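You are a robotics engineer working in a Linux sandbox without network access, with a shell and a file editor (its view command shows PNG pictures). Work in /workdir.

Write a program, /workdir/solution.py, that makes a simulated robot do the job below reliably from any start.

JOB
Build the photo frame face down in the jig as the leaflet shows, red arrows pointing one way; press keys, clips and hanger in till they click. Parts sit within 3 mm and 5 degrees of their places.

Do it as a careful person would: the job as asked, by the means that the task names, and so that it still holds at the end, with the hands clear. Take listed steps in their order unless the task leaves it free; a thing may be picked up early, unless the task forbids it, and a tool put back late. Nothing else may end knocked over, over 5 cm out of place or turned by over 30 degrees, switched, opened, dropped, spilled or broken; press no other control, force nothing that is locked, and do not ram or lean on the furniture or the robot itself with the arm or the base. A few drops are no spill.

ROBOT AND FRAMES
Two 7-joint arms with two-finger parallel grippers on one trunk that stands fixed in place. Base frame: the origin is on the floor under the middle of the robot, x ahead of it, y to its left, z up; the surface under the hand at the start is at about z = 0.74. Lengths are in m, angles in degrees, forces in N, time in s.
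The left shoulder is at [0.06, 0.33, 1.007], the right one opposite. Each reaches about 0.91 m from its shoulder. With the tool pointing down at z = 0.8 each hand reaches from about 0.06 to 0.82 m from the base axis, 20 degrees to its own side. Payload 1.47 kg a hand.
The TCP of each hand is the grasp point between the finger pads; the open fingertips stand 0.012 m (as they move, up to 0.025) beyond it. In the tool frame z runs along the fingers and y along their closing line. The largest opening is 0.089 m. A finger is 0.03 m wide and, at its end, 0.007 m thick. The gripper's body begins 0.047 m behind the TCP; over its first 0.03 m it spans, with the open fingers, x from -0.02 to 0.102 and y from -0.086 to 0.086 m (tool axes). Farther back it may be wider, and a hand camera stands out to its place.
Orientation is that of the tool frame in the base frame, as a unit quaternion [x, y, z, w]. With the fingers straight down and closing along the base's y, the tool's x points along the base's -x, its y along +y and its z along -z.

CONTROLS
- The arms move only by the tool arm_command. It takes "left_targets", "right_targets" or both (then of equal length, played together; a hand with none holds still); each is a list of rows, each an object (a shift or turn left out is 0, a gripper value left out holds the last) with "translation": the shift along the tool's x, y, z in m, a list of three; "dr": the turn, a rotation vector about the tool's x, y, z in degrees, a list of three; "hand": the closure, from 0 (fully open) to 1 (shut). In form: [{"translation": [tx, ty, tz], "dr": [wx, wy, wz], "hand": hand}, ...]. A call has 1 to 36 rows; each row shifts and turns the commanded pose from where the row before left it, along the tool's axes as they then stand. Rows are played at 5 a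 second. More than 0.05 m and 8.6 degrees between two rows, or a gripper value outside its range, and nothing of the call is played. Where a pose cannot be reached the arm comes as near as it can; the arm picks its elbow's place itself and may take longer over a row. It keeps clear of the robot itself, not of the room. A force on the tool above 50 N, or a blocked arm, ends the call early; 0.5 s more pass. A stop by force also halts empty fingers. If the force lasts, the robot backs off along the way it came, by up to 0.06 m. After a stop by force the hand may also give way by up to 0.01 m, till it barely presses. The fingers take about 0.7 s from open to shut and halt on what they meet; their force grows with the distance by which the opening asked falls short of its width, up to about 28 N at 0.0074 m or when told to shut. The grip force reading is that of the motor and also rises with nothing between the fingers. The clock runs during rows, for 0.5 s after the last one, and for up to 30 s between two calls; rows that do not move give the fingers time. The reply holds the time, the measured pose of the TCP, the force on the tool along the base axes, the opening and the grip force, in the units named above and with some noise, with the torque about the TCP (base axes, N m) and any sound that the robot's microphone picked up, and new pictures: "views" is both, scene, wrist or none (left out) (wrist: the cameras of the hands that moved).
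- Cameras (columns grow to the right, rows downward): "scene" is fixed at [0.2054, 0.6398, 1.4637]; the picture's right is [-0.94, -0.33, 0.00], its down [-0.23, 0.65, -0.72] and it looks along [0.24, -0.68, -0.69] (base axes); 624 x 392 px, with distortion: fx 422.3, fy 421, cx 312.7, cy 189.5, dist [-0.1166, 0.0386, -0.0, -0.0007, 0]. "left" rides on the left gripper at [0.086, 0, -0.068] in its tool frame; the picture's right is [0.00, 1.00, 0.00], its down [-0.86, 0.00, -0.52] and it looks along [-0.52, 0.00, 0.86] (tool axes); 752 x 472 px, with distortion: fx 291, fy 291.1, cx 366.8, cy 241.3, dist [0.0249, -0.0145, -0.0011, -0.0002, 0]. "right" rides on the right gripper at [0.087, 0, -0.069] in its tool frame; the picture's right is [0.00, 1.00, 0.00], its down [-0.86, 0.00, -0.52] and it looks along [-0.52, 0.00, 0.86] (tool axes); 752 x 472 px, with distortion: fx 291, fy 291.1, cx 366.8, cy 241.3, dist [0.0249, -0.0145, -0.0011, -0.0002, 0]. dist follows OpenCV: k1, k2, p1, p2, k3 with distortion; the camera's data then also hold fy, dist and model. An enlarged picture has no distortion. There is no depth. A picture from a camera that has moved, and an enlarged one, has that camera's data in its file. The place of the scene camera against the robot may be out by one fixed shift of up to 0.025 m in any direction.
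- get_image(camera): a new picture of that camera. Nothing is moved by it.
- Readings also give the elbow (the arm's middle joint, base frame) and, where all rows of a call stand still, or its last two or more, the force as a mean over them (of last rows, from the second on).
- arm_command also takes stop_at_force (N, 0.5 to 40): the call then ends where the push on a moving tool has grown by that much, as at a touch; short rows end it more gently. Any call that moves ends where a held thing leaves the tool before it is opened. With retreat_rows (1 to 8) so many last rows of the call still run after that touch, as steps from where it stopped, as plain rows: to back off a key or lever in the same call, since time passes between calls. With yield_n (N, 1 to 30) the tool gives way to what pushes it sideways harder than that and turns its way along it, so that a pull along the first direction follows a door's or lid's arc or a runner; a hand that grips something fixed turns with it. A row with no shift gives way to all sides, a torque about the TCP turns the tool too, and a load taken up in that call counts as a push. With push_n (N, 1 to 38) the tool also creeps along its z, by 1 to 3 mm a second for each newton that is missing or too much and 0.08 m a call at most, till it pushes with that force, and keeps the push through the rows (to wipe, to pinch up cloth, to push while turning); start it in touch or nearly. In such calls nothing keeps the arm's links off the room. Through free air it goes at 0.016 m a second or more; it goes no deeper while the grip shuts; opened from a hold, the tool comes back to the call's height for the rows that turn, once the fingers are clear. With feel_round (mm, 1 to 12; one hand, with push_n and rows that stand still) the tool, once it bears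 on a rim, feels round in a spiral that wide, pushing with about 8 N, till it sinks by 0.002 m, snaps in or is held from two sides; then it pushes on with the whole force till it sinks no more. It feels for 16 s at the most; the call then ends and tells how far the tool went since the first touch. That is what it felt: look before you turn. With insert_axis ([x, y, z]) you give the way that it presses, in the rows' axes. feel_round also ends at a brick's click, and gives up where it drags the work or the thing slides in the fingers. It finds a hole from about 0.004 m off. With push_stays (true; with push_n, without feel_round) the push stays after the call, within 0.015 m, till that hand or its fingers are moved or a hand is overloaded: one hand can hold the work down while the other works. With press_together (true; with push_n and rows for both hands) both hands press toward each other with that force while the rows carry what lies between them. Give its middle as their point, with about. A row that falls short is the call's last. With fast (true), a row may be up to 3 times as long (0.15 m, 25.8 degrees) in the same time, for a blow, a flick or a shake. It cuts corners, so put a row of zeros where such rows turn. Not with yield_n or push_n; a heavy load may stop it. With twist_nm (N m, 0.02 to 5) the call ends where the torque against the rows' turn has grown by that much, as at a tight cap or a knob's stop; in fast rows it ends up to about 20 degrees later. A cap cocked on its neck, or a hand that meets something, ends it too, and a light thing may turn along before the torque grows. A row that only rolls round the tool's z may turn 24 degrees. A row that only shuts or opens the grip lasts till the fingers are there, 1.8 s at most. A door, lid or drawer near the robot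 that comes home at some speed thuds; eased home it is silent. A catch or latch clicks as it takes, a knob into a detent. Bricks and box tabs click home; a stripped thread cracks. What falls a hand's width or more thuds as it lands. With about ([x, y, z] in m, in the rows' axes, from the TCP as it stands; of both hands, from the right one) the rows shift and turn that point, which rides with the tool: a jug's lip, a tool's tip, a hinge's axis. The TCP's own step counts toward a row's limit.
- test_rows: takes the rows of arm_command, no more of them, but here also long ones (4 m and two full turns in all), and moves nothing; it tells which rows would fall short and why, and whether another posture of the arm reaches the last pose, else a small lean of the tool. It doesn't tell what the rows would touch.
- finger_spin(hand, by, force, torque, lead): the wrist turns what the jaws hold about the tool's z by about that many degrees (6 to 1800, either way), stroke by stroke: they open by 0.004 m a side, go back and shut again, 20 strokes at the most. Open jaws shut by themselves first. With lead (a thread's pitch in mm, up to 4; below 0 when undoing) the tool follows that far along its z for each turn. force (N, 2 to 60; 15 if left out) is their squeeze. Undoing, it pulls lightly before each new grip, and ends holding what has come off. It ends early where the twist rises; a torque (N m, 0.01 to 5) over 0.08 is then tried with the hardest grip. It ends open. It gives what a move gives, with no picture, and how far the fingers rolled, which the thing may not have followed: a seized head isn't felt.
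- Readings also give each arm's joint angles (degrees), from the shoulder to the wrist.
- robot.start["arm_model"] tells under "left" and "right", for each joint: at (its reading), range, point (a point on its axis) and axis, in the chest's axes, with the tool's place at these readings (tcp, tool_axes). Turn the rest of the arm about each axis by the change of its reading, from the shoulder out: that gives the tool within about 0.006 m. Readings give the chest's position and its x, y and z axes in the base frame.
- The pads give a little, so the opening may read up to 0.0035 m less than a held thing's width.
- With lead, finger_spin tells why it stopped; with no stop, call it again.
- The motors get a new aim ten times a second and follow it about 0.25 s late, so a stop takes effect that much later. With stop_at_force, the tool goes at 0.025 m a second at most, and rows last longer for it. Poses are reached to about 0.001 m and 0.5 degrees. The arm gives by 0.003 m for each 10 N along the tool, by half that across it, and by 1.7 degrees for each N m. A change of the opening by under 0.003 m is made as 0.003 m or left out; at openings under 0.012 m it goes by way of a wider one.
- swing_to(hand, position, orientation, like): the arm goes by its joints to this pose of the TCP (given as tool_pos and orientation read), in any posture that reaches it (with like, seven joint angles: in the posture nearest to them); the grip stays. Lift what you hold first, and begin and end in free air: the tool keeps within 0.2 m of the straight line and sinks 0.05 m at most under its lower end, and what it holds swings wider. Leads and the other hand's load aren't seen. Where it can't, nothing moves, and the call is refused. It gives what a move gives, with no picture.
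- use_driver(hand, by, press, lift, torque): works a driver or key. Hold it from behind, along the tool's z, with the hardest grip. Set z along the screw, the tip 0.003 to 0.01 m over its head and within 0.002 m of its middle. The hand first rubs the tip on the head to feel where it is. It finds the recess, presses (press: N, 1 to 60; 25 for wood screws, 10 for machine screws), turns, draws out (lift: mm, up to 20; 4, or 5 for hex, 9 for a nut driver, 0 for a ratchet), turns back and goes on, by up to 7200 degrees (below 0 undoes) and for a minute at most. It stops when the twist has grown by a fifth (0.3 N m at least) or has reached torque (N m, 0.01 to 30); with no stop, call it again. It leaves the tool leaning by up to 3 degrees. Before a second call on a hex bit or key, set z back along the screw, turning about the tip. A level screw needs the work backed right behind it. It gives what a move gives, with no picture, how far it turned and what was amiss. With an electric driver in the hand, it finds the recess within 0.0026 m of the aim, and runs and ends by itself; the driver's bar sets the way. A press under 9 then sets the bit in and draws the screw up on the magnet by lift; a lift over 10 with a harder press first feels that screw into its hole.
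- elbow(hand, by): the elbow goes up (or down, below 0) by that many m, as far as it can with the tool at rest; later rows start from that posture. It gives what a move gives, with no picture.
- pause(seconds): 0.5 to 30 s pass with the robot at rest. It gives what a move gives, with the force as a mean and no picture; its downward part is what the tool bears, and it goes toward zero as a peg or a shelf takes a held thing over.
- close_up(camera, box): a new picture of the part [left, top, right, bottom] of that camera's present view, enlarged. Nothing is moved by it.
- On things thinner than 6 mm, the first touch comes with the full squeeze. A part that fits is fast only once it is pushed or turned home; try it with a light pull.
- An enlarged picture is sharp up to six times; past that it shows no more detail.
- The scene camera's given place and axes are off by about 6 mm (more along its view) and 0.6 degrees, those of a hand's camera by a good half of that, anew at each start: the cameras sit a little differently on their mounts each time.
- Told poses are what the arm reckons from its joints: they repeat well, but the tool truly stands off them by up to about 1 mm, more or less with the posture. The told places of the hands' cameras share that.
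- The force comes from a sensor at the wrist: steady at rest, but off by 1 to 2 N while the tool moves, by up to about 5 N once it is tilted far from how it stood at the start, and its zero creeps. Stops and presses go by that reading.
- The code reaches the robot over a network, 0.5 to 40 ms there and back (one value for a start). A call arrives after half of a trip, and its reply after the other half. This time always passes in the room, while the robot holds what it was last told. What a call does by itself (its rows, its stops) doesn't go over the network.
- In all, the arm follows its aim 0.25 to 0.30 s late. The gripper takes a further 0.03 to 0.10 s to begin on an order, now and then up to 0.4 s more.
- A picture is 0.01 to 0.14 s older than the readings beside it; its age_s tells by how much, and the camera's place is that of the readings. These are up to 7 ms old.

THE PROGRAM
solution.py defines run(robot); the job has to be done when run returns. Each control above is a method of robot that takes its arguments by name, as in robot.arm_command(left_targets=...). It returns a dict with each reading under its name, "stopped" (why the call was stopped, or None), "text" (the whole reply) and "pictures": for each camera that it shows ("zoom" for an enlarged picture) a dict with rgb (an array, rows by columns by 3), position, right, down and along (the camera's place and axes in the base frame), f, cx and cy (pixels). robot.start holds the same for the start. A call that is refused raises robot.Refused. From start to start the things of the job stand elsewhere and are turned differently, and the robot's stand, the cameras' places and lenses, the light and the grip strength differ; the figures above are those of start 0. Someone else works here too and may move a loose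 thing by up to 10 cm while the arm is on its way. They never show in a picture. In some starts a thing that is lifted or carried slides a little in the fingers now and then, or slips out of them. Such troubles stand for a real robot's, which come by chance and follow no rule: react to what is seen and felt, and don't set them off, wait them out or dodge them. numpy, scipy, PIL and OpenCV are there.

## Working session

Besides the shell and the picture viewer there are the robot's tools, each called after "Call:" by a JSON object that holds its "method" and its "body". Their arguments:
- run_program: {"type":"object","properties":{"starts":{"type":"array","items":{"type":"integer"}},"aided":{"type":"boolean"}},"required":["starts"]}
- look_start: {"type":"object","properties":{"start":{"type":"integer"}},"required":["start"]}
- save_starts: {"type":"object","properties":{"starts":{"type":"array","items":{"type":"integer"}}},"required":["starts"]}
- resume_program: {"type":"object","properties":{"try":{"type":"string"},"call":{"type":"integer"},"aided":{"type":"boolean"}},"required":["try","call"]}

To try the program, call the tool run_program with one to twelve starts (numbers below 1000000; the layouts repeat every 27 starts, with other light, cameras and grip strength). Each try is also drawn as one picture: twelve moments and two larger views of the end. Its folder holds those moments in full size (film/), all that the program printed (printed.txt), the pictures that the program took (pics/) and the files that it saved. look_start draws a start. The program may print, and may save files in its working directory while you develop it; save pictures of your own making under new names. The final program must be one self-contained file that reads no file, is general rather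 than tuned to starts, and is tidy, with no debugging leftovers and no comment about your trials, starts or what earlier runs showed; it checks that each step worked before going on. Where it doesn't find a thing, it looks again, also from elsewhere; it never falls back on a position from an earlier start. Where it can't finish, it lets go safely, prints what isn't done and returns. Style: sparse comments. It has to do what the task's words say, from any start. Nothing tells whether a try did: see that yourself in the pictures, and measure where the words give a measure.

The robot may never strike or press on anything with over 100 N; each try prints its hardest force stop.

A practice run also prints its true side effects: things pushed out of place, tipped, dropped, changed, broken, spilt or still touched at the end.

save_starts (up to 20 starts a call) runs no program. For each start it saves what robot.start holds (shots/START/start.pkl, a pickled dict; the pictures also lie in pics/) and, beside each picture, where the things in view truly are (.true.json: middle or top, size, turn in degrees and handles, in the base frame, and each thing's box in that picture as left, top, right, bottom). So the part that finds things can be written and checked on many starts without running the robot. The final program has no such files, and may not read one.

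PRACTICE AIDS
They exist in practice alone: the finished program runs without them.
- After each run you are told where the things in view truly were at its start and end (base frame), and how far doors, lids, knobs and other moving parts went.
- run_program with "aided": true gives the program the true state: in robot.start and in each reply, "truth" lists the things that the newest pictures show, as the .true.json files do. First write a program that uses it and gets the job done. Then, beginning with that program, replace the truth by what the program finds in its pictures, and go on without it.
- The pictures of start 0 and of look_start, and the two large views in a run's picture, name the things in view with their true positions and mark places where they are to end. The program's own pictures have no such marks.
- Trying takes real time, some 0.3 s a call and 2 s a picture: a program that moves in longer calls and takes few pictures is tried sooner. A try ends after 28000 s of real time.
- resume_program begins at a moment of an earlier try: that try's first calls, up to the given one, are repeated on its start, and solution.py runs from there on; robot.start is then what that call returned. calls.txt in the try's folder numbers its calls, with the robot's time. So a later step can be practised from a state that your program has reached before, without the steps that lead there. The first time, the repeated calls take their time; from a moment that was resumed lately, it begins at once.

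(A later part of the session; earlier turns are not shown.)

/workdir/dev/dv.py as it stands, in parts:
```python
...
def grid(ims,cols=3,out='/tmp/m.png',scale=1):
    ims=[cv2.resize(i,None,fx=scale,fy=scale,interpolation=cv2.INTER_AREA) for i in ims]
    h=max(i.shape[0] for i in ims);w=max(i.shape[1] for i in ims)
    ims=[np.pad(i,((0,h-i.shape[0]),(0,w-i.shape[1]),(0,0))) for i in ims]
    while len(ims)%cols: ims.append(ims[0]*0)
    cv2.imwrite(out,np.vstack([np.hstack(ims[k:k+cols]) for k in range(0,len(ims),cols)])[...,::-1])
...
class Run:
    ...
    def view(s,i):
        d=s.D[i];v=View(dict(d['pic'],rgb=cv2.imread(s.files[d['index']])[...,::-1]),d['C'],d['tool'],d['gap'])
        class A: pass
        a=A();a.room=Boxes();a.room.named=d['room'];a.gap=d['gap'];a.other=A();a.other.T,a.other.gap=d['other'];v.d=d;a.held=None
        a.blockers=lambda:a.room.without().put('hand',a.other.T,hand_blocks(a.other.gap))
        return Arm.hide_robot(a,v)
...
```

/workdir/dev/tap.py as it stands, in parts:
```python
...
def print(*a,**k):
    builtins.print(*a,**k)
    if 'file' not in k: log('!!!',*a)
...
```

View /tmp/m.png

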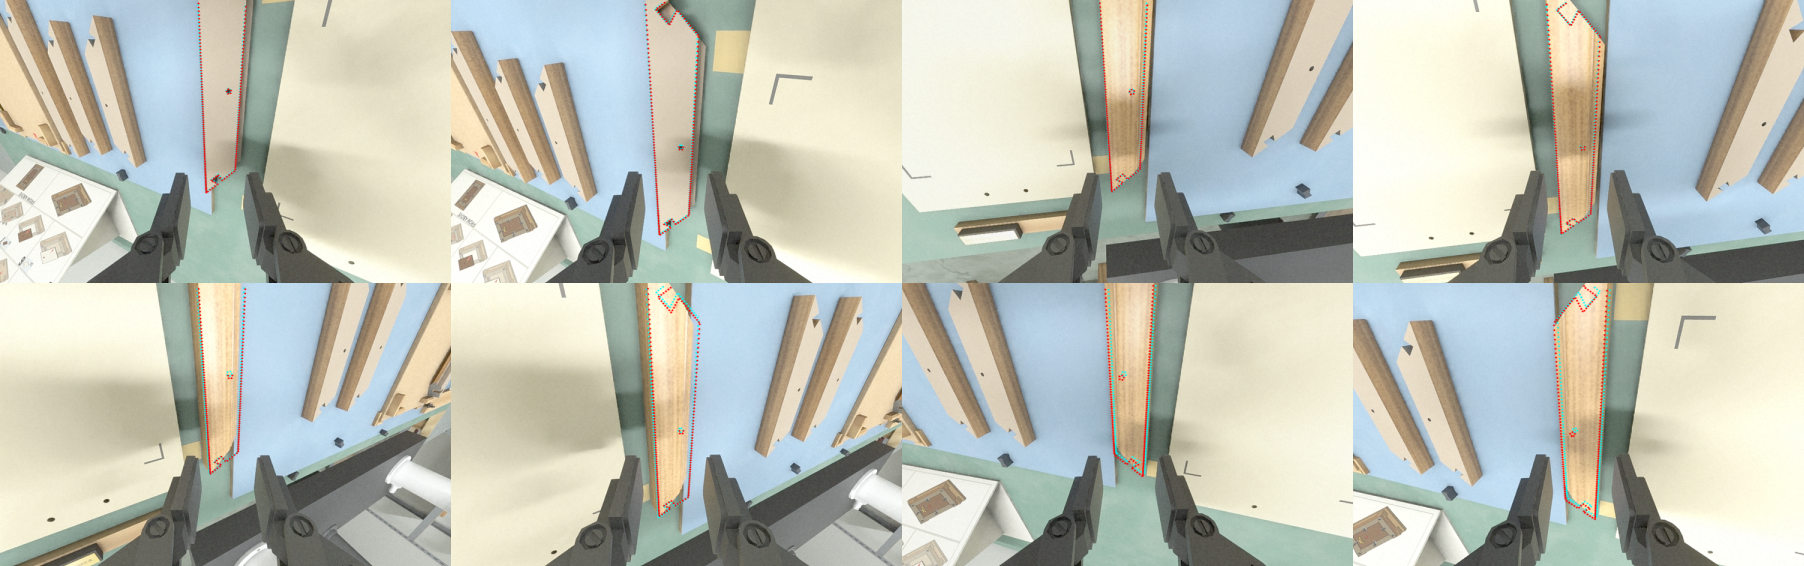

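```bash
cd /workdir && cat > dev/t2.py <<'E'
from dv import *
r=Run('049_start291')
print(r.true.keys() if len(r.true)<30 else list(r.true)[:30])
for i in range(60,72): print(i,r.D[i]['index'],r.D[i].get('tag'),r.files[r.D[i]['index']].split('/')[-1], r.D[i]['C'][:3,3])
ims=[r.view(i).rgb for i in range(62,68)]
grid(ims,cols=3,scale=0.8)
E
cd dev && python3 t2.py; cat ../src/b_vision.py
```

```text
[0, 1, 2, 3, 4, 5, 6, 7, 8, 9, 10, 11, 12, 13, 14, 15, 16, 17, 18, 19, 20, 21, 22, 23, 24, 25, 26, 27, 28, 29]
60 60 None 247_zoom.png [ 0.22 -0.    0.9 ]
61 61 None 252_zoom.png [0.45 0.48 0.89]
62 62 None 255_zoom.png [0.4  0.48 0.88]
63 63 None 270_zoom.png [0.48 0.39 1.05]
64 64 None 275_zoom.png [0.38 0.25 1.  ]
65 65 None 280_zoom.png [0.5  0.42 1.08]
66 66 None 284_zoom.png [0.4  0.27 1.02]
67 67 None 289_zoom.png [0.48 0.39 1.09]
68 68 None 292_zoom.png [0.51 0.41 1.06]
69 69 None 296_zoom.png [0.41 0.27 1.  ]
70 70 None 301_zoom.png [0.32 0.38 1.09]
71 71 None 304_zoom.png [0.47 0.41 1.06]
# ---------------------------------------------------------------- pictures and model fitting

def camera_pose(pic):
    U, _, V = np.linalg.svd(np.column_stack([pic["right"], pic["down"], pic["along"]]))
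    return pose(U @ V, pic["position"])


def sample(image, uv):
    flat = np.asarray(uv, np.float32).reshape(-1, 2)
    if not len(flat):
        return np.zeros(np.shape(uv)[:-1] + image.shape[2:], image.dtype)
    grid = np.resize(flat, (-(-len(flat) // 512), 512, 2))
    out = cv2.remap(image, grid, None, cv2.INTER_LINEAR, borderMode=cv2.BORDER_REPLICATE)
    return out.reshape((-1,) + image.shape[2:])[:len(flat)].reshape(np.shape(uv)[:-1] + image.shape[2:])


def disc(radius):
    return cv2.getStructuringElement(cv2.MORPH_ELLIPSE, (2 * int(radius) + 1,) * 2)


class View:
    """An undistorted picture, its camera's pose, and the pixels that the robot hides."""

    def __init__(self, pic, C, tool=None, gap=None):
        self.f, self.c = pic["f"], np.array([pic["cx"], pic["cy"]])
        self.rgb = np.ascontiguousarray(pic["rgb"])
        if pic.get("dist") is not None:
            K = np.array([[self.f, 0, self.c[0]], [0, pic.get("fy", self.f), self.c[1]], [0, 0, 1]])
            plain = K.copy()
            plain[1, 1] = self.f
            maps = cv2.initUndistortRectifyMap(K, np.array(pic["dist"], float), None, plain,
                                               self.rgb.shape[1::-1], cv2.CV_32FC1)
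            self.rgb = cv2.remap(self.rgb, *maps, cv2.INTER_CUBIC, borderMode=cv2.BORDER_REPLICATE)
        self.C, self.tool, self.gap = C, tool, gap
        self.hidden = np.ones(self.rgb.shape[:2], np.uint8)
        self.hidden[5:-5, 5:-5] = 0
        self.blockers = None
        self._smooth = None

    @property
    def eye(self):
        return self.C[:3, 3]

    @property
    def smooth(self):
        if self._smooth is None:
            self._smooth = cv2.GaussianBlur(self.rgb.astype(np.float32), (0, 0), 0.9)
        return self._smooth

    def local(self, P):
        return (np.asarray(P, float) - self.eye) @ self.C[:3, :3]

    def project(self, P):
        d = self.local(P)
        return d[..., :2] / np.maximum(d[..., 2:], 0.005) * self.f + self.c

    def ray(self, uv):
        d = (np.asarray(uv, float) - self.c) / self.f
        return unit(np.concatenate([d, np.ones_like(d[..., :1])], -1) @ self.C[:3, :3].T)

    def on_level(self, uv, z):
        d = self.ray(uv)
        return self.eye + d * (z - self.eye[2]) / np.minimum(d[..., 2:], -1e-3)

    def pixels_per_mm(self, P):
        return self.f * MM / max(self.local(P)[2], 0.02)

    def shows(self, uv):
        return sample(self.hidden, np.round(np.clip(uv, -10, 2000))) == 0

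    def mask(self, pieces):
        out = np.zeros(self.rgb.shape[:2], np.uint8)
        for P in pieces:
            if self.local(P)[:, 2].max() > 0.01:
                hull = cv2.convexHull(np.clip(self.project(P), -2e4, 2e4).astype(np.float32))
                cv2.fillConvexPoly(out, np.round(hull * 8).astype(np.int32), 1, shift=3)
        return out

    def hide(self, pieces, grow=3):
        self.hidden |= cv2.dilate(self.mask(pieces), disc(grow))
        return self


def along_segments(view, T, A, B, spacing):
    """Points on the model's segments A-B, with the picture's normals to their right."""
    a, b = view.project(apply(T, A)), view.project(apply(T, B))
    length = np.minimum(norm(b - a), 3000) + 1e-9
    ends = np.cumsum(length)
    at = np.arange(spacing / 2, ends[-1], spacing) if len(ends) else np.zeros(0)
    k = np.searchsorted(ends, at)
    s = (1 - (ends[k] - at) / length[k])[:, None]
    d = unit(b - a)[k]
    return A[k] + s * (B[k] - A[k]), np.column_stack([d[:, 1], -d[:, 0]])


class Wire:
    """Straight edges that show as a change of colour."""

    def __init__(self, segments, shade=None):
        self.segments, self.shade = np.asarray(segments, float), shade

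    def outline(self, view, T, spacing=5):
        return along_segments(view, T, self.segments[:, 0], self.segments[:, 1], spacing)


class Solid:
    """A union of convex pieces, known by its silhouette."""

    def __init__(self, pieces, shade=None):
        hulls = [ConvexHull(P) for P in pieces]
        self.pieces = [h.points[h.vertices] for h in hulls]
        self.planes = [np.unique(h.equations.round(7), axis=0) for h in hulls]
        self.points = np.vstack(self.pieces)
        self.shade = shade

    def placed(self, T):
        return [apply(T, P) for P in self.pieces]

    def outline(self, view, T, spacing=5):
        rims = []
        for P in self.pieces:
            uv = view.project(apply(T, P))
            k = cv2.convexHull(uv.astype(np.float32), returnPoints=False)[:, 0]
            rims.append((P[k], uv[k]))
        X, n = along_segments(view, T, np.vstack([P for P, _ in rims]),
                              np.vstack([np.roll(P, -1, 0) for P, _ in rims]), spacing)
        beyond = view.project(apply(T, X)) + 1.5 * n
        free = np.ones(len(X), bool)
        for _, uv in rims:
            d = np.roll(uv, -1, 0) - uv
            normals = np.column_stack([d[:, 1], -d[:, 0]])
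            free &= (beyond @ normals.T - np.sum(uv * normals, 1)).max(1) > 0
        return X[free], n[free]


def ring(points):
    points = np.asarray(points, float)
    return np.stack([points, np.roll(points, -1, 0)], 1)


def prism(outline, low, high):
    """All in mm."""
    return np.array([[x, y, z] for x, y in outline for z in (low, high)]) * MM


def block(x, y, z):
    return prism(itertools.product(x, y), *z)


def ramp(v, low, high):
    return np.clip((v - low) / (high - low), 0, 1)


def brassiness(rgb):
    r, g, b = np.moveaxis(np.asarray(rgb, np.float32) + 4, -1, 0)
    return ramp((g - b) / g, 0.35, 0.55) * ramp(g / r, 0.69, 0.76) * ramp(r / g, 0.93, 1.03)


def find_edges(view, uv, n, reach, shade):
    """Offset along each normal of the likeliest edge, and how distinct it is (0 to 1)."""
    steps = np.arange(-int(np.ceil(reach)) - 3, int(np.ceil(reach)) + 4)
    line = uv[:, None] + steps[None, :, None] * n[:, None]
    side = np.column_stack([-n[:, 1], n[:, 0]])[:, None]
    lanes = range(-9, 10, 3) if shade == "clear" else (-1.5, 0, 1.5)
    colour = np.mean([sample(view.smooth, line + k * side) for k in lanes], 0)
    slope = norm(colour[:, 2:] - colour[:, :-2])
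    inner, outer = colour[:, :-6], colour[:, 6:]
    before, mid, after = slope[:, 1:-3], slope[:, 2:-2], slope[:, 3:-1]
    contrast = (mid - 2.5) / (norm(colour[:, 3:-3]) + 40)
    if shade == "clear":
        contrast = 2.5 * (mid - 1.5) / (norm(colour[:, 3:-3]) + 40)
    elif shade == "dark":
        contrast = contrast * (0.25 + 0.75 * ramp(outer.max(2) / (inner.max(2) + 1), 0.85, 1.05))
        contrast = contrast * (1 - 0.8 * ramp(np.ptp(inner, axis=2), 22, 50))
    elif shade == "brass":
        contrast = contrast * (1 - 0.7 * brassiness(outer)) * (0.4 + 0.6 * brassiness(inner))
    strength = np.clip(contrast, 0, None) / (np.abs(contrast) + 0.04) * ((mid >= before) & (mid >= after))
    k = np.argmax(strength * (1 - 0.35 * (steps[3:-3] / (reach + 1)) ** 2), 1)
    i = np.arange(len(k))
    bend = np.minimum(before[i, k] - 2 * mid[i, k] + after[i, k], -1e-6)
    return steps[3:-3][k] + np.clip((before[i, k] - after[i, k]) / (2 * bend), -0.5, 0.5), strength[i, k]


def visible_outline(model, view, T, spacing=5):
    X, n = model.outline(view, T, spacing)
    P = apply(T, X)
    uv = view.project(P)
    seen = ((uv > 4) & (uv < np.array(view.rgb.shape[1::-1]) - 5)).all(1)
    if view.blockers is not None and seen.any():
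        seen[seen] = ~view.blockers.hide(view.eye, P[seen])
    return P[seen], uv[seen], n[seen]


def support(model, views, T, within=1.5):
    """Share of the model's outline that lies on edges of the pictures."""
    hits = []
    for view, pose_in_view in zip(views, T if isinstance(T, list) else [T] * len(views)):
        _, uv, n = visible_outline(model, view, pose_in_view)
        if len(uv):
            offset, strength = find_edges(view, uv, n, within + 1, model.shade)
            hits.append(ramp(strength, 0.1, 0.45) * (1 - ramp(np.abs(offset), within, within + 1.5)))
    return sum(h.sum() for h in hits) / max(sum(len(h) for h in hits), 20)


def solve_within(A, b, low, high):
    """Solve the normal equations, holding at its bound each unknown that would pass it."""
    x, free = np.zeros(len(b)), np.ones(len(b), bool)
    while True:
        x[free] = np.linalg.solve(A[free][:, free], b[free] - A[free][:, ~free] @ x[~free])
        within = np.clip(x, low, high)
        worst = np.argmax(np.abs(x - within) / (high - low))
        if x[worst] == within[worst]:
            return x
        x[worst], free[worst] = within[worst], False


def reaches(view, P, *millimetres):
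    return [max(2, r * view.pixels_per_mm(P)) for r in millimetres]


def best_of(fits):
    return max(fits, key=lambda found: found[1])


def fit(model, views, T, sigma, rounds=(8, 5, 3, 2, 2), frame=None, slack=0.2, within=1.5):
    """Move the pose T until the model lies on the pictures' edges; gives pose and support.

    sigma tells how far T may be off (twice that at most): mm along, then degrees about the axes of frame.
    rounds tells how far (pixels) edges are sought in each round.
    slack is how far (mm) each picture's camera may be off against the others.
    """
    start, T = T, T.copy()
    F = np.eye(3) if frame is None else frame[:3, :3]
    loose = slack if len(views) > 1 else 1e-4
    sigma = np.r_[np.array(sigma[:3]) * MM, np.radians(sigma[3:]), [loose * MM] * (2 * len(views))]
    prior, limit = sigma ** -2, np.r_[2 * sigma[:6], 8 * sigma[6:]]
    shifts = np.zeros((len(views), 2))
    for reach in rounds:
        off = np.r_[(T[:3, 3] - start[:3, 3]) @ F, logm(T[:3, :3] @ start[:3, :3].T) @ F, shifts.ravel()]
        rows, offsets, weights = [], [], []
        for k, view in enumerate(views):
            P, uv, n = visible_outline(model, view, shifted(T, view.C[:3, :2] @ shifts[k]))
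            if not len(P):
                continue
            offset, strength = find_edges(view, uv, n, reach, model.shade)
            d = view.local(P)
            g = np.column_stack([n, -np.sum(n * d[:, :2], 1) / d[:, 2]]) * view.f / d[:, 2:]
            J = np.zeros((len(P), len(prior)))
            J[:, 6 + 2 * k:8 + 2 * k] = g[:, :2]
            g = g @ view.C[:3, :3].T
            J[:, :3], J[:, 3:6] = g @ F, np.cross(P - T[:3, 3], g) @ F
            rows.append(J)
            offsets.append(offset)
            weights.append(strength ** 2)
        if not rows:
            return start, 0.0
        J, r, strength = np.vstack(rows), np.concatenate(offsets), np.concatenate(weights)
        x = np.zeros(len(prior))
        for scale in (reach, reach / 2, reach / 3, reach / 4):
            w = strength / (1 + ((r - J @ x) / max(scale, 0.7)) ** 2) ** 1.5 / max(1, reach / 3)
            x = solve_within((J.T * w) @ J + np.diag(prior), J.T @ (w * r) - prior * off, -limit - off, limit - off)
        T = pose(expm(F @ x[3:6]) @ T[:3, :3], T[:3, 3] + F @ x[:3])
        shifts += x[6:].reshape(-1, 2)
    return T, support(model, views, [shifted(T, v.C[:3, :2] @ s) for v, s in zip(views, shifts)], within)
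```

View /tmp/m.png

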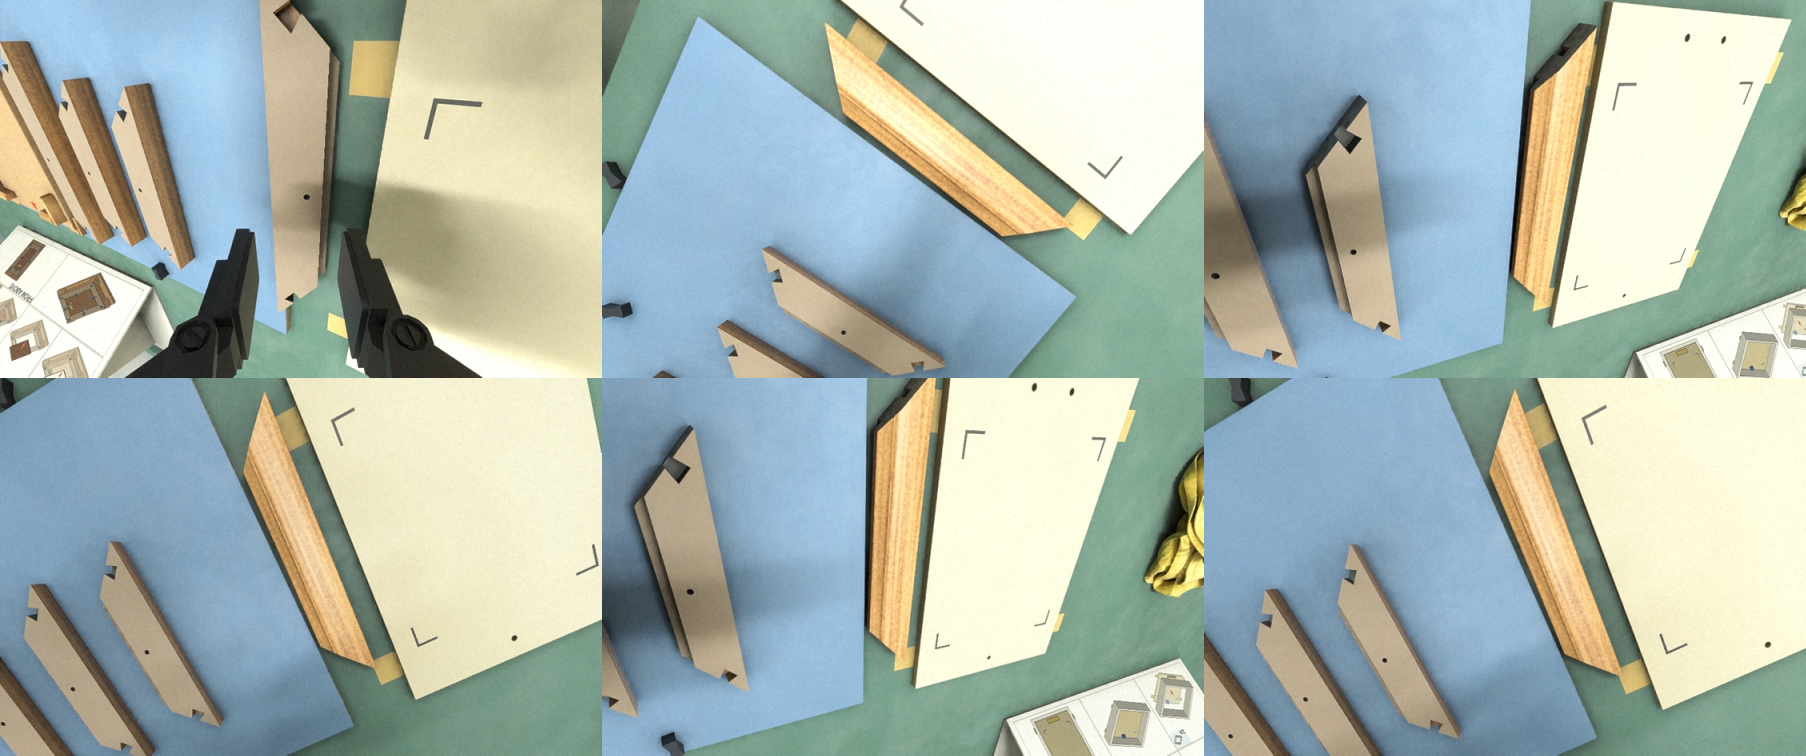

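```bash
cd /workdir; sed -n 1,300p src/i_build.py
```

```text
# ---------------------------------------------------------------- building the frame

ENTRY = {KEY: 0.012, CLIP: 0.007, HANGER: 0.003}
SUNK = {KEY: 0.0035, CLIP: 0.0038, HANGER: 0.00085}
PECKS = {KEY: 2, CLIP: 8, HANGER: 8}
PINCH_DEPTH = 0.011
RIM = 0.03


def on_edge(P, side, lean, gap):
    """The tool's pose, its camera toward the heading side, with the fingertips' lower edge at the point P."""
    return pose(downward(side) @ turn(EY, lean), P) @ pose(None, [HALF_FINGER * np.sign(lean), 0, -fingertip(gap)])


class Pinch:
    """Fingers pitched down over and under a sheet's edge, which lies toward -inward in the sheet's frame."""

    def __init__(self, kind, inward, along, pitch, flip):
        self.inward, self.pitch, self.flip, self.thickness = inward, pitch, flip, kind.size[2]
        self.hinge = np.cross(EZ, inward)
        self.length, self.width = abs(inward @ kind.size), abs(self.hinge @ kind.size)
        self.far = inward * self.length / 2
        self.edge = self.hinge * along - self.far
        a = np.radians(pitch)
        self.opening = 0.002 + (self.thickness + 0.002 + PINCH_DEPTH * np.sin(a)) / np.cos(a)
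        self.open = self.tool(pitch, self.opening, 0.002)
        self.shut = self.tool(0, self.thickness, 0)

    def tool(self, pitch, gap, play):
        R = turn(self.hinge, pitch)
        ahead, up = R @ self.inward, R @ EZ
        place = self.edge + up * (gap / 2 - play) - ahead * (fingertip(gap) - PINCH_DEPTH)
        return pose(axes(self.flip * up, ahead), place)

    def propped(self, S, pitch):
        """The sheet at S, with the held edge raised about the far one."""
        return S @ shifted(turned(np.eye(4), turn(self.hinge, pitch), self.far), -self.inward * 0.002)

    def entering(self, S, rim, sense):
        """The propped sheet's way into the rebate: it starts turned, so that its corners clear the sides."""
        end, inward = self.propped(S, self.pitch), S[:3, :3] @ self.inward
        pivot = apply(end, self.far) - inward * (rim - S[2, 3]) / 2 / np.tan(np.radians(self.pitch))
        return [shifted(turned(end, expm(EZ * a), pivot), -inward * (self.width / 2 * abs(np.sin(a)) + 0.003))
                for a in np.linspace(sense * np.arccos(1 - 0.0065 / self.width), 0, 12)] + [end]

    def lowering(self, S, G, rim):
        """Tool poses and openings that let the held edge down on the lower pad, till that is just over rim."""
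        a, start = np.radians(self.pitch), self.propped(S, self.pitch)
        edge, along = apply(inv(G), self.edge), self.hinge @ G[:3, :3]
        depth = fingertip(self.thickness) - edge[2] + edge[0] * along[2] / along[0]
        last = np.degrees(np.arcsin((rim + 0.001 - S[2, 3] + depth * np.sin(a) + 0.007 * np.cos(a)) / self.length))
        poses, gaps = [], []
        for pitch in np.linspace(self.pitch, last, 24):
            bend = np.radians(self.pitch - pitch)
            gaps.append(depth * np.tan(bend) + self.thickness / np.cos(bend) + 0.004)
            way = apply(self.propped(S, pitch), self.edge) - apply(start, self.edge)
            way += start[:3, 2] * (gaps[-1] - self.thickness) / 2
            poses.append(backed(shifted(start @ G, way), fingertip(gaps[-1]) - fingertip(self.thickness)))
        return poses, gaps


class Builder(Hands):
    """pending, once a part has been let go at its place, is what is left to do to get it home."""

    def __init__(self, robot):
        super().__init__(robot)
        self.stocked, self.unpressed, self.pending = False, {}, None
        self.troubles = (Failed, robot.Refused, ValueError, cv2.error)

    def jig_in(self, views, marks, J, P):
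        """The jig's pose, about J, as the marks round the point P show it in the views; and their support."""
        about, model = pose(J[:3, :3], P), Wire(marks.segments - apply(inv(J), P))
        sigma = (1, 1, 0.9, 0.05, 0.05, 0.8 if marks is BACK_MARKS else 0.3)
        fits = [refit(model, views, T, sigma, P, widest=1.4) for T in around(about, 0.0016)]
        seen, score = max(fits, key=lambda f: f[1] - 10 * norm(f[0][:3, 3] - P))
        return seen @ inv(about) @ J, score

    def sight_jig(self, arm, T, P, gap=None, marks=FRAME_EDGES, height=0.03, span=0.06):
        """Hover over the pose T and give the jig's pose as seen round the point P, both in the jig's frame."""
        T, P = self.J @ T, apply(self.J, [*P[:2], RIM])
        views = self.two_views(arm, arm.aloft(T, EZ, gap or arm.gap, height), [T], gap, P, span)
        for view in views:
            view.blockers = view.blockers.only("own", "held", *self.placed(RAILS if marks is JIG_EDGES else [CLIP]))
        J, score = self.jig_in(views, marks, self.J, P)
        if arm.held is not None:
            self.look_in_hand(arm)
        if score < 0.5:
            self.located = False
            raise Failed("the work in the jig does not look as it should")
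        return J

    def sight_place(self, arm, place, *how):
        """The tool's pose that puts the held part in its place, as this hand's camera sees both."""
        J = self.sight_jig(arm, place @ inv(arm.in_hand), place[:3, 3], None, *how)
        return J @ place @ inv(arm.in_hand)

    # ---- rails

    def put_rail(self, arm, place):
        """Come down a little outside the mitres of the neighbours, then between the jig's corners."""
        T = self.sight_place(arm, place, JIG_EDGES, 0.04, 0.4)
        outward = (self.J @ place)[:3, 1]
        above = shifted(T, EZ * 0.024 + outward * 0.002)
        arm.follow([above], step=0.012)
        arm.settle(above)
        for way in (-EZ * 0.011, -EZ * 0.002 - outward * 0.0021, -EZ * 0.016):
            if arm.touch(way, 5):
                break
        for radius in (0.0012, 0.0018, 0.0024):
            if 0.002 < arm.T[2, 3] - T[2, 3] < 0.022:
                arm.ease()
                arm.wiggle(radius)
                arm.touch(raised(T, -0.005)[:3, 3] - arm.aim[:3, 3], 6)
        arm.ease()
        arm.check_hold()
        seated = arm.T[2, 3] - T[2, 3] < 0.0025
        if seated:
            self.pending = lambda: True
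            self.let_go(arm)
        else:
            arm.withdraw(EZ * 0.02)
        self.rise(arm)
        return seated

    # ---- keys, clips and hanger

    def dab(self, arm, T, depth):
        """Come down on the pose T till something is met, at most depth under it; gives the sideways drift."""
        above = raised(T, 0.003)
        arm.follow([raised(arm.aim, max(above[2, 3] - arm.aim[2, 3], 0)), above], step=0.01)
        arm.settle(above, 0.0003)
        start = arm.T
        arm.touch(-EZ * (0.003 + depth), 4, 0.0007)
        arm.check_hold()
        return (arm.T - start)[:2, 3]

    def peck(self, arm, T, entry):
        """Set the part down again and again, each time where its hole most likely is; tells whether it went in."""
        spots = np.array(list(itertools.product(np.arange(-15, 16) * 0.0002, repeat=2)))
        sight = (T @ arm.in_hand - arm.T @ arm.true_mount)[:3, 3]
        mouth, centre, drift, misses = raised(T, entry), np.zeros(2), np.zeros(2), np.zeros((0, 3))

        def caught(at_spots):
            return np.exp(-(cdist(spots, at_spots) / 0.0009) ** 4)

        def sunk():
            return mouth[2, 3] - arm.T[2, 3] > SUNK[arm.held]
        if arm.held is HANGER:
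            drift = self.dab(arm, shifted(mouth, -self.J[:3, 0] * 0.005), 0.005) / 2
            mouth[2, 3] = arm.T[2, 3]
        for _ in range(PECKS[arm.held]):
            odds = (1 + (norm(spots) / 0.001) ** 2) ** -2 * np.prod(1 - 0.8 * caught(misses[:, :2] - centre), 1)
            spot = centre + spots[np.argmax(odds @ caught(spots))]
            drift = (drift + self.dab(arm, shifted(mouth, [*spot - drift, 0]), entry + 0.005)) / 2
            misses = np.vstack([misses, (arm.T - mouth)[:3, 3]])
            if not sunk():
                arm.wiggle(0.0014, 1.5)
                arm.touch(-EZ * (entry + 0.005), 4, 0.0007)
            if sunk():
                return True
            # The hole lies where the camera's line of sight meets the height that was felt.
            centre = sight[:2] / sight[2] * (misses[:, 2].max() + 0.0003)
        return False

    def put_small(self, arm, place):
        kind, clicks = arm.held, arm.clicks
        T = self.sight_place(arm, place, BACK_MARKS if kind is HANGER else FRAME_EDGES, ENTRY[kind] + 0.02)
        if self.peck(arm, T, ENTRY[kind]):
            if kind is KEY:
                arm.push(8, 4)
                arm.push(1, 5)
                self.pending = functools.partial(self.feel_key, place, clicks)
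            elif arm.push_home(clicks):
                self.pending = lambda: True
        if self.pending:
            self.let_go(arm)
        else:
            arm.withdraw(EZ * 0.016)
        self.rise(arm)
        if kind is KEY and not self.pending:
            # Only a key's lower end slips readily into the slot.
            self.located = False
            self.reject_key(arm)
        return bool(self.pending)

    def touch_poses(self, points, gap=0.0, sides=None):
        """An arm, and its poses, all turned alike, that set its fingertips on the points (in the jig's frame)."""
        for lean, arm in itertools.product((0, 8, 16, 24), self.arms_for(apply(self.J, points[0]))):
            places = apply(self.jig_by[arm], points)
            outward = heading(places[0] - arm.shoulder)
            for side in sorted(sides or [outward], key=lambda a: abs(wrap(a - outward))):
                poses = [on_edge(P, side, lean, gap) for P in places]
                if arm.posture_for([raised(T, dz) for T in poses for dz in (0.04, -0.01)]) is not None:
                    self.use(arm)
                    return arm, poses
        raise NoWay("no arm reaches a place on the frame")

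    def feel_down(self, arm, T, gap=0.0):
        arm.travel(arm.aloft(T, EZ, gap), [T], gap)
        arm.follow([raised(T, 0.012)], gap, still=2)
        arm.settle(raised(T, 0.012), 0.0007)
        arm.touch(-EZ * 0.025, 2, 0.0008)

    def feel_heights(self, points, gap=0.0, sides=None):
        """How much higher than expected the work stands at each further point, measured from the first."""
        arm, poses = self.touch_poses(points, gap, sides)
        heights = []
        for T in poses:
            self.feel_down(arm, T, gap)
            arm.push(3, 4)
            heights.append(arm.T[2, 3] - T[2, 3])
            arm.withdraw(EZ * 0.012)
            self.rise(arm)
        return np.array(heights[1:]) - heights[0]

    def feel_key(self, place, clicks):
        """A key's ends look alike. The right way up it rests on its catch; the wrong way up it sinks flush."""
        top = np.array([*place[:2, 3], RIM])
        proud, = self.feel_heights([top - EX * 0.034 * np.sign(top[0]), top])
        if self.active.clicks > clicks:
            return True
        if proud < 0.0005:
            return self.draw_key(place)
        self.unpressed[name_of(place)] = place
        return True

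    def press_key(self, place):
        clicks = self.active.clicks
        arm, (T,) = self.touch_poses([[*place[:2, 3], RIM]])
        for _ in range(2):
            if arm.clicks == clicks:
                self.feel_down(arm, T)
                if arm.push_home(clicks):
                    del self.unpressed[name_of(place)]
                arm.withdraw(EZ * 0.016)
                self.rise(arm)
        if arm.clicks == clicks:
            del self.unpressed[name_of(place)], self.home[name_of(place)]
            self.pending = functools.partial(self.draw_key, place)
            raise Failed("the key does not click")

    def draw_key(self, place):
        """One hand raises the short rail and the key on it; the other takes the key by the half that stands out."""
        drawer = self.arms[int(place[1, 3] < 0)]
        holder, out, lift = drawer.other, place[:3, 0] * np.sign(place[1, 0]) * drawer.side, 0.008
        middle = np.array([place[0, 3], 0.02 * holder.side, RIM - 0.0068])
        hold = on_edge(middle, 90 * holder.side, -32, 0.03)
        for lean in (-0.1, -4, -8):
            draw = on_edge(np.array([*place[:2, 3], RIM + 0.0012]) + out * 0.033, heading(out), lean, KEY.size[1])
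            if drawer.posture_for([self.J @ draw, raised(self.J @ draw, 0.04)]) is not None:
                break
        lift -= 0.00025 * lean
        self.use(holder)
        self.close_in(holder, self.sight_jig(holder, hold, middle, 0.036, span=0.12) @ hold)
        self.shut_on(holder, SHORT_RAIL, 0.03)
        self.J, down = self.jig_by[drawer], holder.aim
        J = self.sight_jig(drawer, draw, place[:3, 3], 0.016)
        try:
            holder.touch(EZ * lift, 12, 0.0005)
            self.close_in(drawer, J @ draw)
            for _ in range(2):
                drawer.set_gap(0, 4)
                if drawer.gap < 0.005:
                    drawer.set_gap(0.016)
                    holder.touch(EZ * 0.004, 12, 0.0005)
            self.last_seen, self.pending = apply(J, place[:3, 3]), None
            self.shut_on(drawer, KEY, KEY.size[1])
            self.pending = functools.partial(self.draw_key, place)
        finally:
            holder.touch(raised(down, -0.003)[:3, 3] - holder.aim[:3, 3], 10, 0.0005)
        drawer.held, drawer.in_hand = KEY, inv(draw) @ raised(place, lift)
        drawer.follow([raised(drawer.aim, 0.007)], step=0.001)
        drawer.check_hold()
        self.pending = None
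        self.rise(drawer)
        holder.ease()
        self.let_go(holder)
        self.rise(holder)
        self.reject_key(drawer)

    def reject_key(self, arm):
        """Lay the held key down, and remember it as lying upside down."""
        self.set_down(arm)
        self.inverted_key = self.last_seen
        self.inspect_small(self.last_seen, KEY.shade)
        raise Failed("the key was the wrong way up")

    # ---- glass, photo and back

    def plan_pinch(self, part, place):
        """The arm, the pinch, the place (for the glass maybe turned round) and the tool's way with the sheet."""
        kind, others, options = part.kind, self.room.without(part), []
        for inward, flip, along in itertools.product((EX, -EX, EY, -EY), (1, -1), (0, 0.018, -0.018)):
            for pitch in (40, 48, 56, 62):
                pinch = Pinch(kind, inward, along, pitch, flip)
                T = part.T @ pinch.open
                room = min(hand_room(others, backed(T, d), pinch.opening) for d in (0, 0.01, 0.02))
                for arm, twin in itertools.product(self.arms, kind.twins) if room > 0.0012 else ():
                    averted = max(0, arm.side * (twin[:3, :3] @ inward)[1])
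                    cost = arm.reluctance(T) + 0.03 * pitch + 10 * abs(along) + 0.6 * averted - 200 * min(room, 0.003)
```

```bash
cd /workdir && sed -n 300,600p src/i_build.py
```

```text
                    cost = arm.reluctance(T) + 0.03 * pitch + 10 * abs(along) + 0.6 * averted - 200 * min(room, 0.003)
                    options.append((cost, arm, pinch, place @ twin))
                if room > 0.003:
                    break
        best = (np.inf,)
        for cost, arm, pinch, goal in sorted(options, key=lambda option: option[0]):
            T = part.T @ pinch.open
            lowering, gaps = pinch.lowering(self.J @ goal, pinch.shut, self.J[2, 3] + RIM)
            if cost > best[0] or hand_room(others, lowering[-1], gaps[-1]) < 0:
                continue
            try:
                there = [arm.aloft(T, -T[:3, 2], pinch.opening, 0.05), T, raised(T, pinch.length)]
            except NoWay:
                continue
            here = [raised(lowering[0], 0.04), lowering[0], lowering[-1]]
            postures = [arm.posture_for(there), arm.posture_for(here[::-1])]
            if all(q is not None and arm.links_clear(q) for q in postures):
                way = there + sweep(there[-1], here[0])[1:-1] + here
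                in_one = arm.posture_for(way) is not None
                cost += sum(map(arm.strain, postures)) + (0 if in_one else 0.7)
                best = min(best, (cost, arm, pinch, goal, way if in_one else there), key=lambda option: option[0])
        if len(best) == 1:
            raise Failed(f"no way to take the {kind.name}")
        return best[1:]

    def take_sheet(self, arm, part, pinch, way):
        kind = part.kind
        self.use(arm)
        self.forget(part)
        views = self.two_views(arm, way[0], way[1:], pinch.opening, apply(part.T, pinch.edge), 0.25)
        seen, score = refit(kind.model, views, part.T, (1.5, 1.5, 0.7, 0.3, 0.3, 0.6), part.centre)
        if score < 0.6:
            raise Failed(f"the {kind.name} is not where it was")
        self.close_in(arm, seen @ pinch.open)
        arm.set_gap(0, 4)
        arm.held, arm.in_hand = kind, inv(pinch.shut)
        arm.check_hold()
        arm.follow([arm.aloft(arm.aim, EZ, pinch.thickness)], step=0.006)
        arm.check_hold()

    def watch_sheet(self, arm):
        """Let the other hand's camera measure how the held sheet hangs; gives the jig's pose to go with that."""
        kind, watcher = arm.held, arm.other
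        J = self.jig_by[watcher]
        expected = J @ inv(self.J) @ arm.T @ arm.in_hand
        views = self.close_views(expected[:3, 3] - EZ * 0.03, 0.27, 0.32, 2, watcher, expected[:3, 2])
        self.park(watcher)
        arm.check_hold()
        if not views:
            return self.J

        def fits(starts):
            return [refit(kind.model, views, T, (4, 4, 1.5, 1, 1, 4), T[:3, 3], T, 5) for T in starts]
        found = fits(turned(expected, turn(expected[:3, 2], swing), arm.T[:3, 3]) for swing in (0, 8, -8))
        if max(score for _, score in found) < 0.8:
            facing = copy.copy(views[0])
            facing.C = inv(expected) @ facing.C
            found += fits(expected @ T for T in flat_search(facing, 0, kind.rim, range(-45, 46, 3), None, 2, 0.003))
        seen, score = best_of(found)
        if score < 0.6:
            return self.J
        arm.in_hand = inv(arm.T) @ self.J @ inv(J) @ seen
        for view in views:
            view.blockers = view.blockers.only("own", "hand", "links").put("sheet", seen, kind.boxes)
        frame, score = self.jig_in(views, FRAME_EDGES, J, apply(J, EZ * RIM))
        return self.J @ inv(J) @ frame if score > 0.6 else self.J

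    def carry_sheet(self, arm, pinch, S, rim):
        hover = arm.aloft(pinch.propped(S, pinch.pitch) @ inv(arm.in_hand), EZ, arm.gap)
        arm.travel(hover, pinch.lowering(S, pinch.shut, rim)[0][::23], step=0.025)
        arm.rest()
        arm.check_hold()

    def lay_down(self, arm, pinch, S, rim):
        """Set the far edge down, straighten it, let the held edge down, and draw the lower finger from under it."""
        G = inv(arm.in_hand)
        for sense in (1, -1, 0):
            way = [T @ G for T in pinch.entering(S, rim, sense)]
            hover = raised(way[0], arm.aim[2, 3] - way[0][2, 3])
            q = arm.rehearse(arm.q, [arm.aim, hover], arm.gap, -0.01)
            if q is not None and arm.rehearse(q, [hover] + way[::4]) is not None:
                break
        arm.follow([hover, raised(way[0], 0.012)], step=0.012, degrees=3)
        arm.settle(raised(way[0], 0.012))
        arm.touch(-EZ * 0.014, 1.5, 0.0006)
        arm.check_hold()
        floor = max(arm.T[2, 3] - way[0][2, 3], 0)
        arm.play([raised(T, floor + (rim - S[2, 3]) / 5) for T in way[:1] * 2 + way + way[-1:]])
        arm.held = None
        arm.play(*pinch.lowering(raised(S, floor), G, rim))
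        arm.follow([shifted(arm.aim, -S[:3, :3] @ pinch.inward * 0.015)], step=0.001)
        arm.follow([backed(raised(arm.aim, 0.02), 0.02)])
        self.rise(arm)

    def put_sheet(self, part, place):
        arm, pinch, place, way = self.plan_pinch(part, place)
        self.take_sheet(arm, part, pinch, way)
        rim = self.J[2, 3] + RIM
        try:
            self.carry_sheet(arm, pinch, self.J @ place, rim)
            S = self.watch_sheet(arm) @ place
        except NoWay:
            self.carry_sheet(arm, pinch, part.T, part.T[2, 3])
            self.lay_down(arm, pinch, part.T, part.T[2, 3])
            raise
        self.last_seen = S[:3, 3]
        self.lay_down(arm, pinch, S, rim)

    def seat_sheet(self, kind, place):
        """Feel whether the sheet lies flat in the rebate; if not, sweep it off the rails."""
        side, top = self.arms_for(self.J[:3, 3])[0].side, place[2, 3] + kind.size[2]
        points = np.array([[0, 0.088, RIM], [0.025, 0.026, top], [-0.025, -0.026, top]]) * [1, side, 1]
        for attempt in range(3):
            for _, rail in RAIL_PLACES if attempt else ():
                self.sweep_rail(rail)
            proud = self.feel_heights(points, 0.06, (90, -90))
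            if proud.max() < 0.0013:
                return proud.min() > -0.65 * kind.size[2]
        return False

    def sweep_rail(self, rail):
        """Draw the spread fingertips inward just above a rail, as far as the rebate."""
        outward = heading((self.J @ rail)[:, 1])
        arm, (T,) = self.touch_poses([apply(rail, [0, 0.016, 0.02])], 0.06, (outward, outward - 180))
        self.feel_down(arm, T, 0.06)
        tips = apply(inv(self.J @ rail) @ arm.T, [[x, 0, fingertip(arm.gap)] for x in (HALF_FINGER, -HALF_FINGER)])
        arm.settle(raised(arm.T, 0.0009), 0.0003)
        arm.touch(-(self.J @ rail)[:3, 1] * (tips[:, 1].min() + 0.0125), 3, 0.0008)
        self.rise(arm)

    # ---- the leaflet's steps

    def fit_part(self, part, place):
        """One attempt to bring the part to its place."""
        kind = part.kind
        if kind in SHEETS:
            if norm(part.T[:3, 3] - (self.J @ place)[:3, 3]) < 0.015:
                self.forget(part)
            else:
                self.put_sheet(part, place)
            self.pending = functools.partial(self.seat_sheet, kind, place)
            return
        arm = self.take(part, place)
        put = self.put_rail if kind in RAILS else self.put_small
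        if arm is not None:
            self.last_seen = apply(self.J @ place, kind.middle)
            if not any(put(arm, place) for _ in range(2)):
                self.located = False
                raise Failed(f"the {kind.name} does not go in")

    def recover(self):
        """Get both hands empty and into free air."""
        for arm in sorted(self.arms, key=lambda a: a.held is not None):
            if arm.held is not None and arm.gap < 0.0009:
                x, y, _ = apply(arm.T @ arm.in_hand, arm.held.middle)
                self.last_seen, arm.held = self.landing(np.array([[x, y, self.J[2, 3] + z] for z in FALL])), None
            if self.air.distance(apply(arm.T, arm.outline(arm.gap))).min() < 0.005:
                if arm.held is None:
                    self.let_go(arm)
                self.rise(arm)
            if arm.held is not None:
                self.set_down(arm)

    def take_stock(self):
        """Find the parts that the hands will first have to work among."""
        for kind, count in ((LONG_RAIL, 2), (SHORT_RAIL, 2), (GLASS, 1), (PHOTO, 1), (BACK, 1), (KEY, 4)):
            self.find(kind, count)
        self.stocked = True

    def find(self, kind, count):
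        """The loose parts of a kind; looks first where one was last seen, else where the board holds them."""
        near, self.last_seen, before = self.last_seen, None, list(self.loose)
        parts = self.room.only(*self.loose, *self.home)
        if kind in SMALL and near is not None and parts.distance(near[None])[0] > 0.003:
            self.inspect_small(near, kind.shade)
        if kind in RAILS and near is not None:
            self.inspect_fallen(near, kind)
        if kind in SHEETS and not self.known(kind):
            self.inspect_flat(apply(self.J @ RESTS[kind], kind.middle), (kind,), self.J @ RESTS[kind])
        self.gather(kind, count, apply(self.J, STORES[kind]) if near is None else near)
        for part in self.known(kind):
            part.tumbled |= part.centre[2] < self.J[2, 3] or (near is not None and part not in before)
        return self.known(kind)

    def fill(self, place, kind, count):
        """Fit one of the count parts of the kind that should be loose. A key lost at its slot may lie in it."""
        P = (self.J @ place)[:3, 3]
        lost_there = self.last_seen is not None and norm(self.last_seen - P) < 0.03
        parts = self.find(kind, count)
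        if kind is KEY and lost_there and len(parts) < count:
            self.pending = functools.partial(self.feel_key, place, self.active.clicks)
        elif parts:
            # A fallen rail comes first, as it may lie on the others; of small parts the tumbled come last.
            part = min(parts, key=lambda p: (p.tries, p.tumbled != (kind in RAILS), norm(p.centre - P)))
            part.tries += 1
            self.fit_part(part, place)
        else:
            raise Hopeless(f"no {kind.name} is to be seen")

    def misplaced(self, items):
        """Those of the parts that a look at the frame does not find in their places."""
        P = apply(self.J, EZ * RIM)
        views = self.close_views(P, 0.21, 0.3, 2)
        if not views:
            raise Failed("the frame cannot be looked at")
        J, _ = self.jig_in(views, JIG_EDGES, self.J, P)
        wrong = []
        for name, (kind, place) in items.items():
            S = J @ place
            seen, score = refit(kind.model, views, S, (2, 2, 1, 1, 1, 3), S[:3, 3], S)
            if score < 0.6 or norm(seen[:3, 3] - S[:3, 3]) > 0.003 or angle(seen, S) > 5:
                wrong.append(name)
        return wrong

    def check_rails(self):
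        """Strike off the rails that do not lie in their places; tells whether all do."""
        wrong = self.misplaced(self.home) if self.home else []
        for name in wrong:
            self.last_seen = (self.J @ self.home.pop(name)[1])[:3, 3]
            self.room.drop(name)
        return not wrong

    def advance(self, items):
        """Do the next thing for one step of the leaflet; tells whether the step is done."""
        self.recover()
        if not self.located:
            self.locate()
            if items is STEPS[0]:
                self.check_rails()
        if not self.stocked:
            self.take_stock()
        missing = [name for name in items if name not in self.home]
        if not missing:
            for place in reversed(list(self.unpressed.values())):
                self.press_key(place)
            return items is not STEPS[0] or self.check_rails()
        kind, place = items[missing[0]]
        if self.pending is None:
            self.fill(place, kind, sum(items[name][0] is kind for name in missing))
        if self.pending is not None:
            is_home, self.pending = self.pending(), None
            if not is_home:
                raise Failed(f"the {kind.name} is not home")
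            self.home[missing[0]], self.last_seen = (kind, place), None
            self.room.put(missing[0], self.J @ place, kind.boxes)
        return False

    def step(self, items):
        """Advance till the step is done, or twenty attempts in a row have brought no part home."""
        attempts, most = 0, len(self.home)
        while attempts < 20:
            try:
                if self.advance(items):
                    return
            except self.troubles as trouble:
                print(f"Looking again: {trouble}.")
            attempts, most = (0, len(self.home)) if len(self.home) > most else (attempts + 1, most)
        raise Hopeless("too many attempts failed")

    def build(self):
        for items in STEPS:
            self.step(items)
        for name in self.misplaced({name: self.home[name] for name in self.placed((*RAILS, CLIP, HANGER))}):
            del self.home[name]

    def stand_clear(self):
        for action in (self.recover, *[functools.partial(self.park, arm) for arm in self.arms]):
            try:
                action()
            except self.troubles as trouble:
                print(f"While standing clear: {trouble}.")


def numbered(places):
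    return {kind.name + (f" {i + 1}" if len(places) > 1 else ""): (kind, T) for i, (kind, T) in enumerate(places)}


STEPS = [numbered(places)
         for places in (RAIL_PLACES, KEY_PLACES, *[[p] for p in SHEET_PLACES], CLIP_PLACES, HANGER_PLACES)]


def name_of(place):
    return next(name for items in STEPS for name, (_, T) in items.items() if T is place)


def run(robot):
    builder = Builder(robot)
    try:
        builder.build()
    except (*builder.troubles, Hopeless) as trouble:
        print(f"Stopped: {trouble}.")
    builder.stand_clear()
    missing = [name for items in STEPS for name in items if name not in builder.home or name in builder.unpressed]
    print("Not done: " + ", ".join(missing) + "." if missing else "The frame is built.")
```

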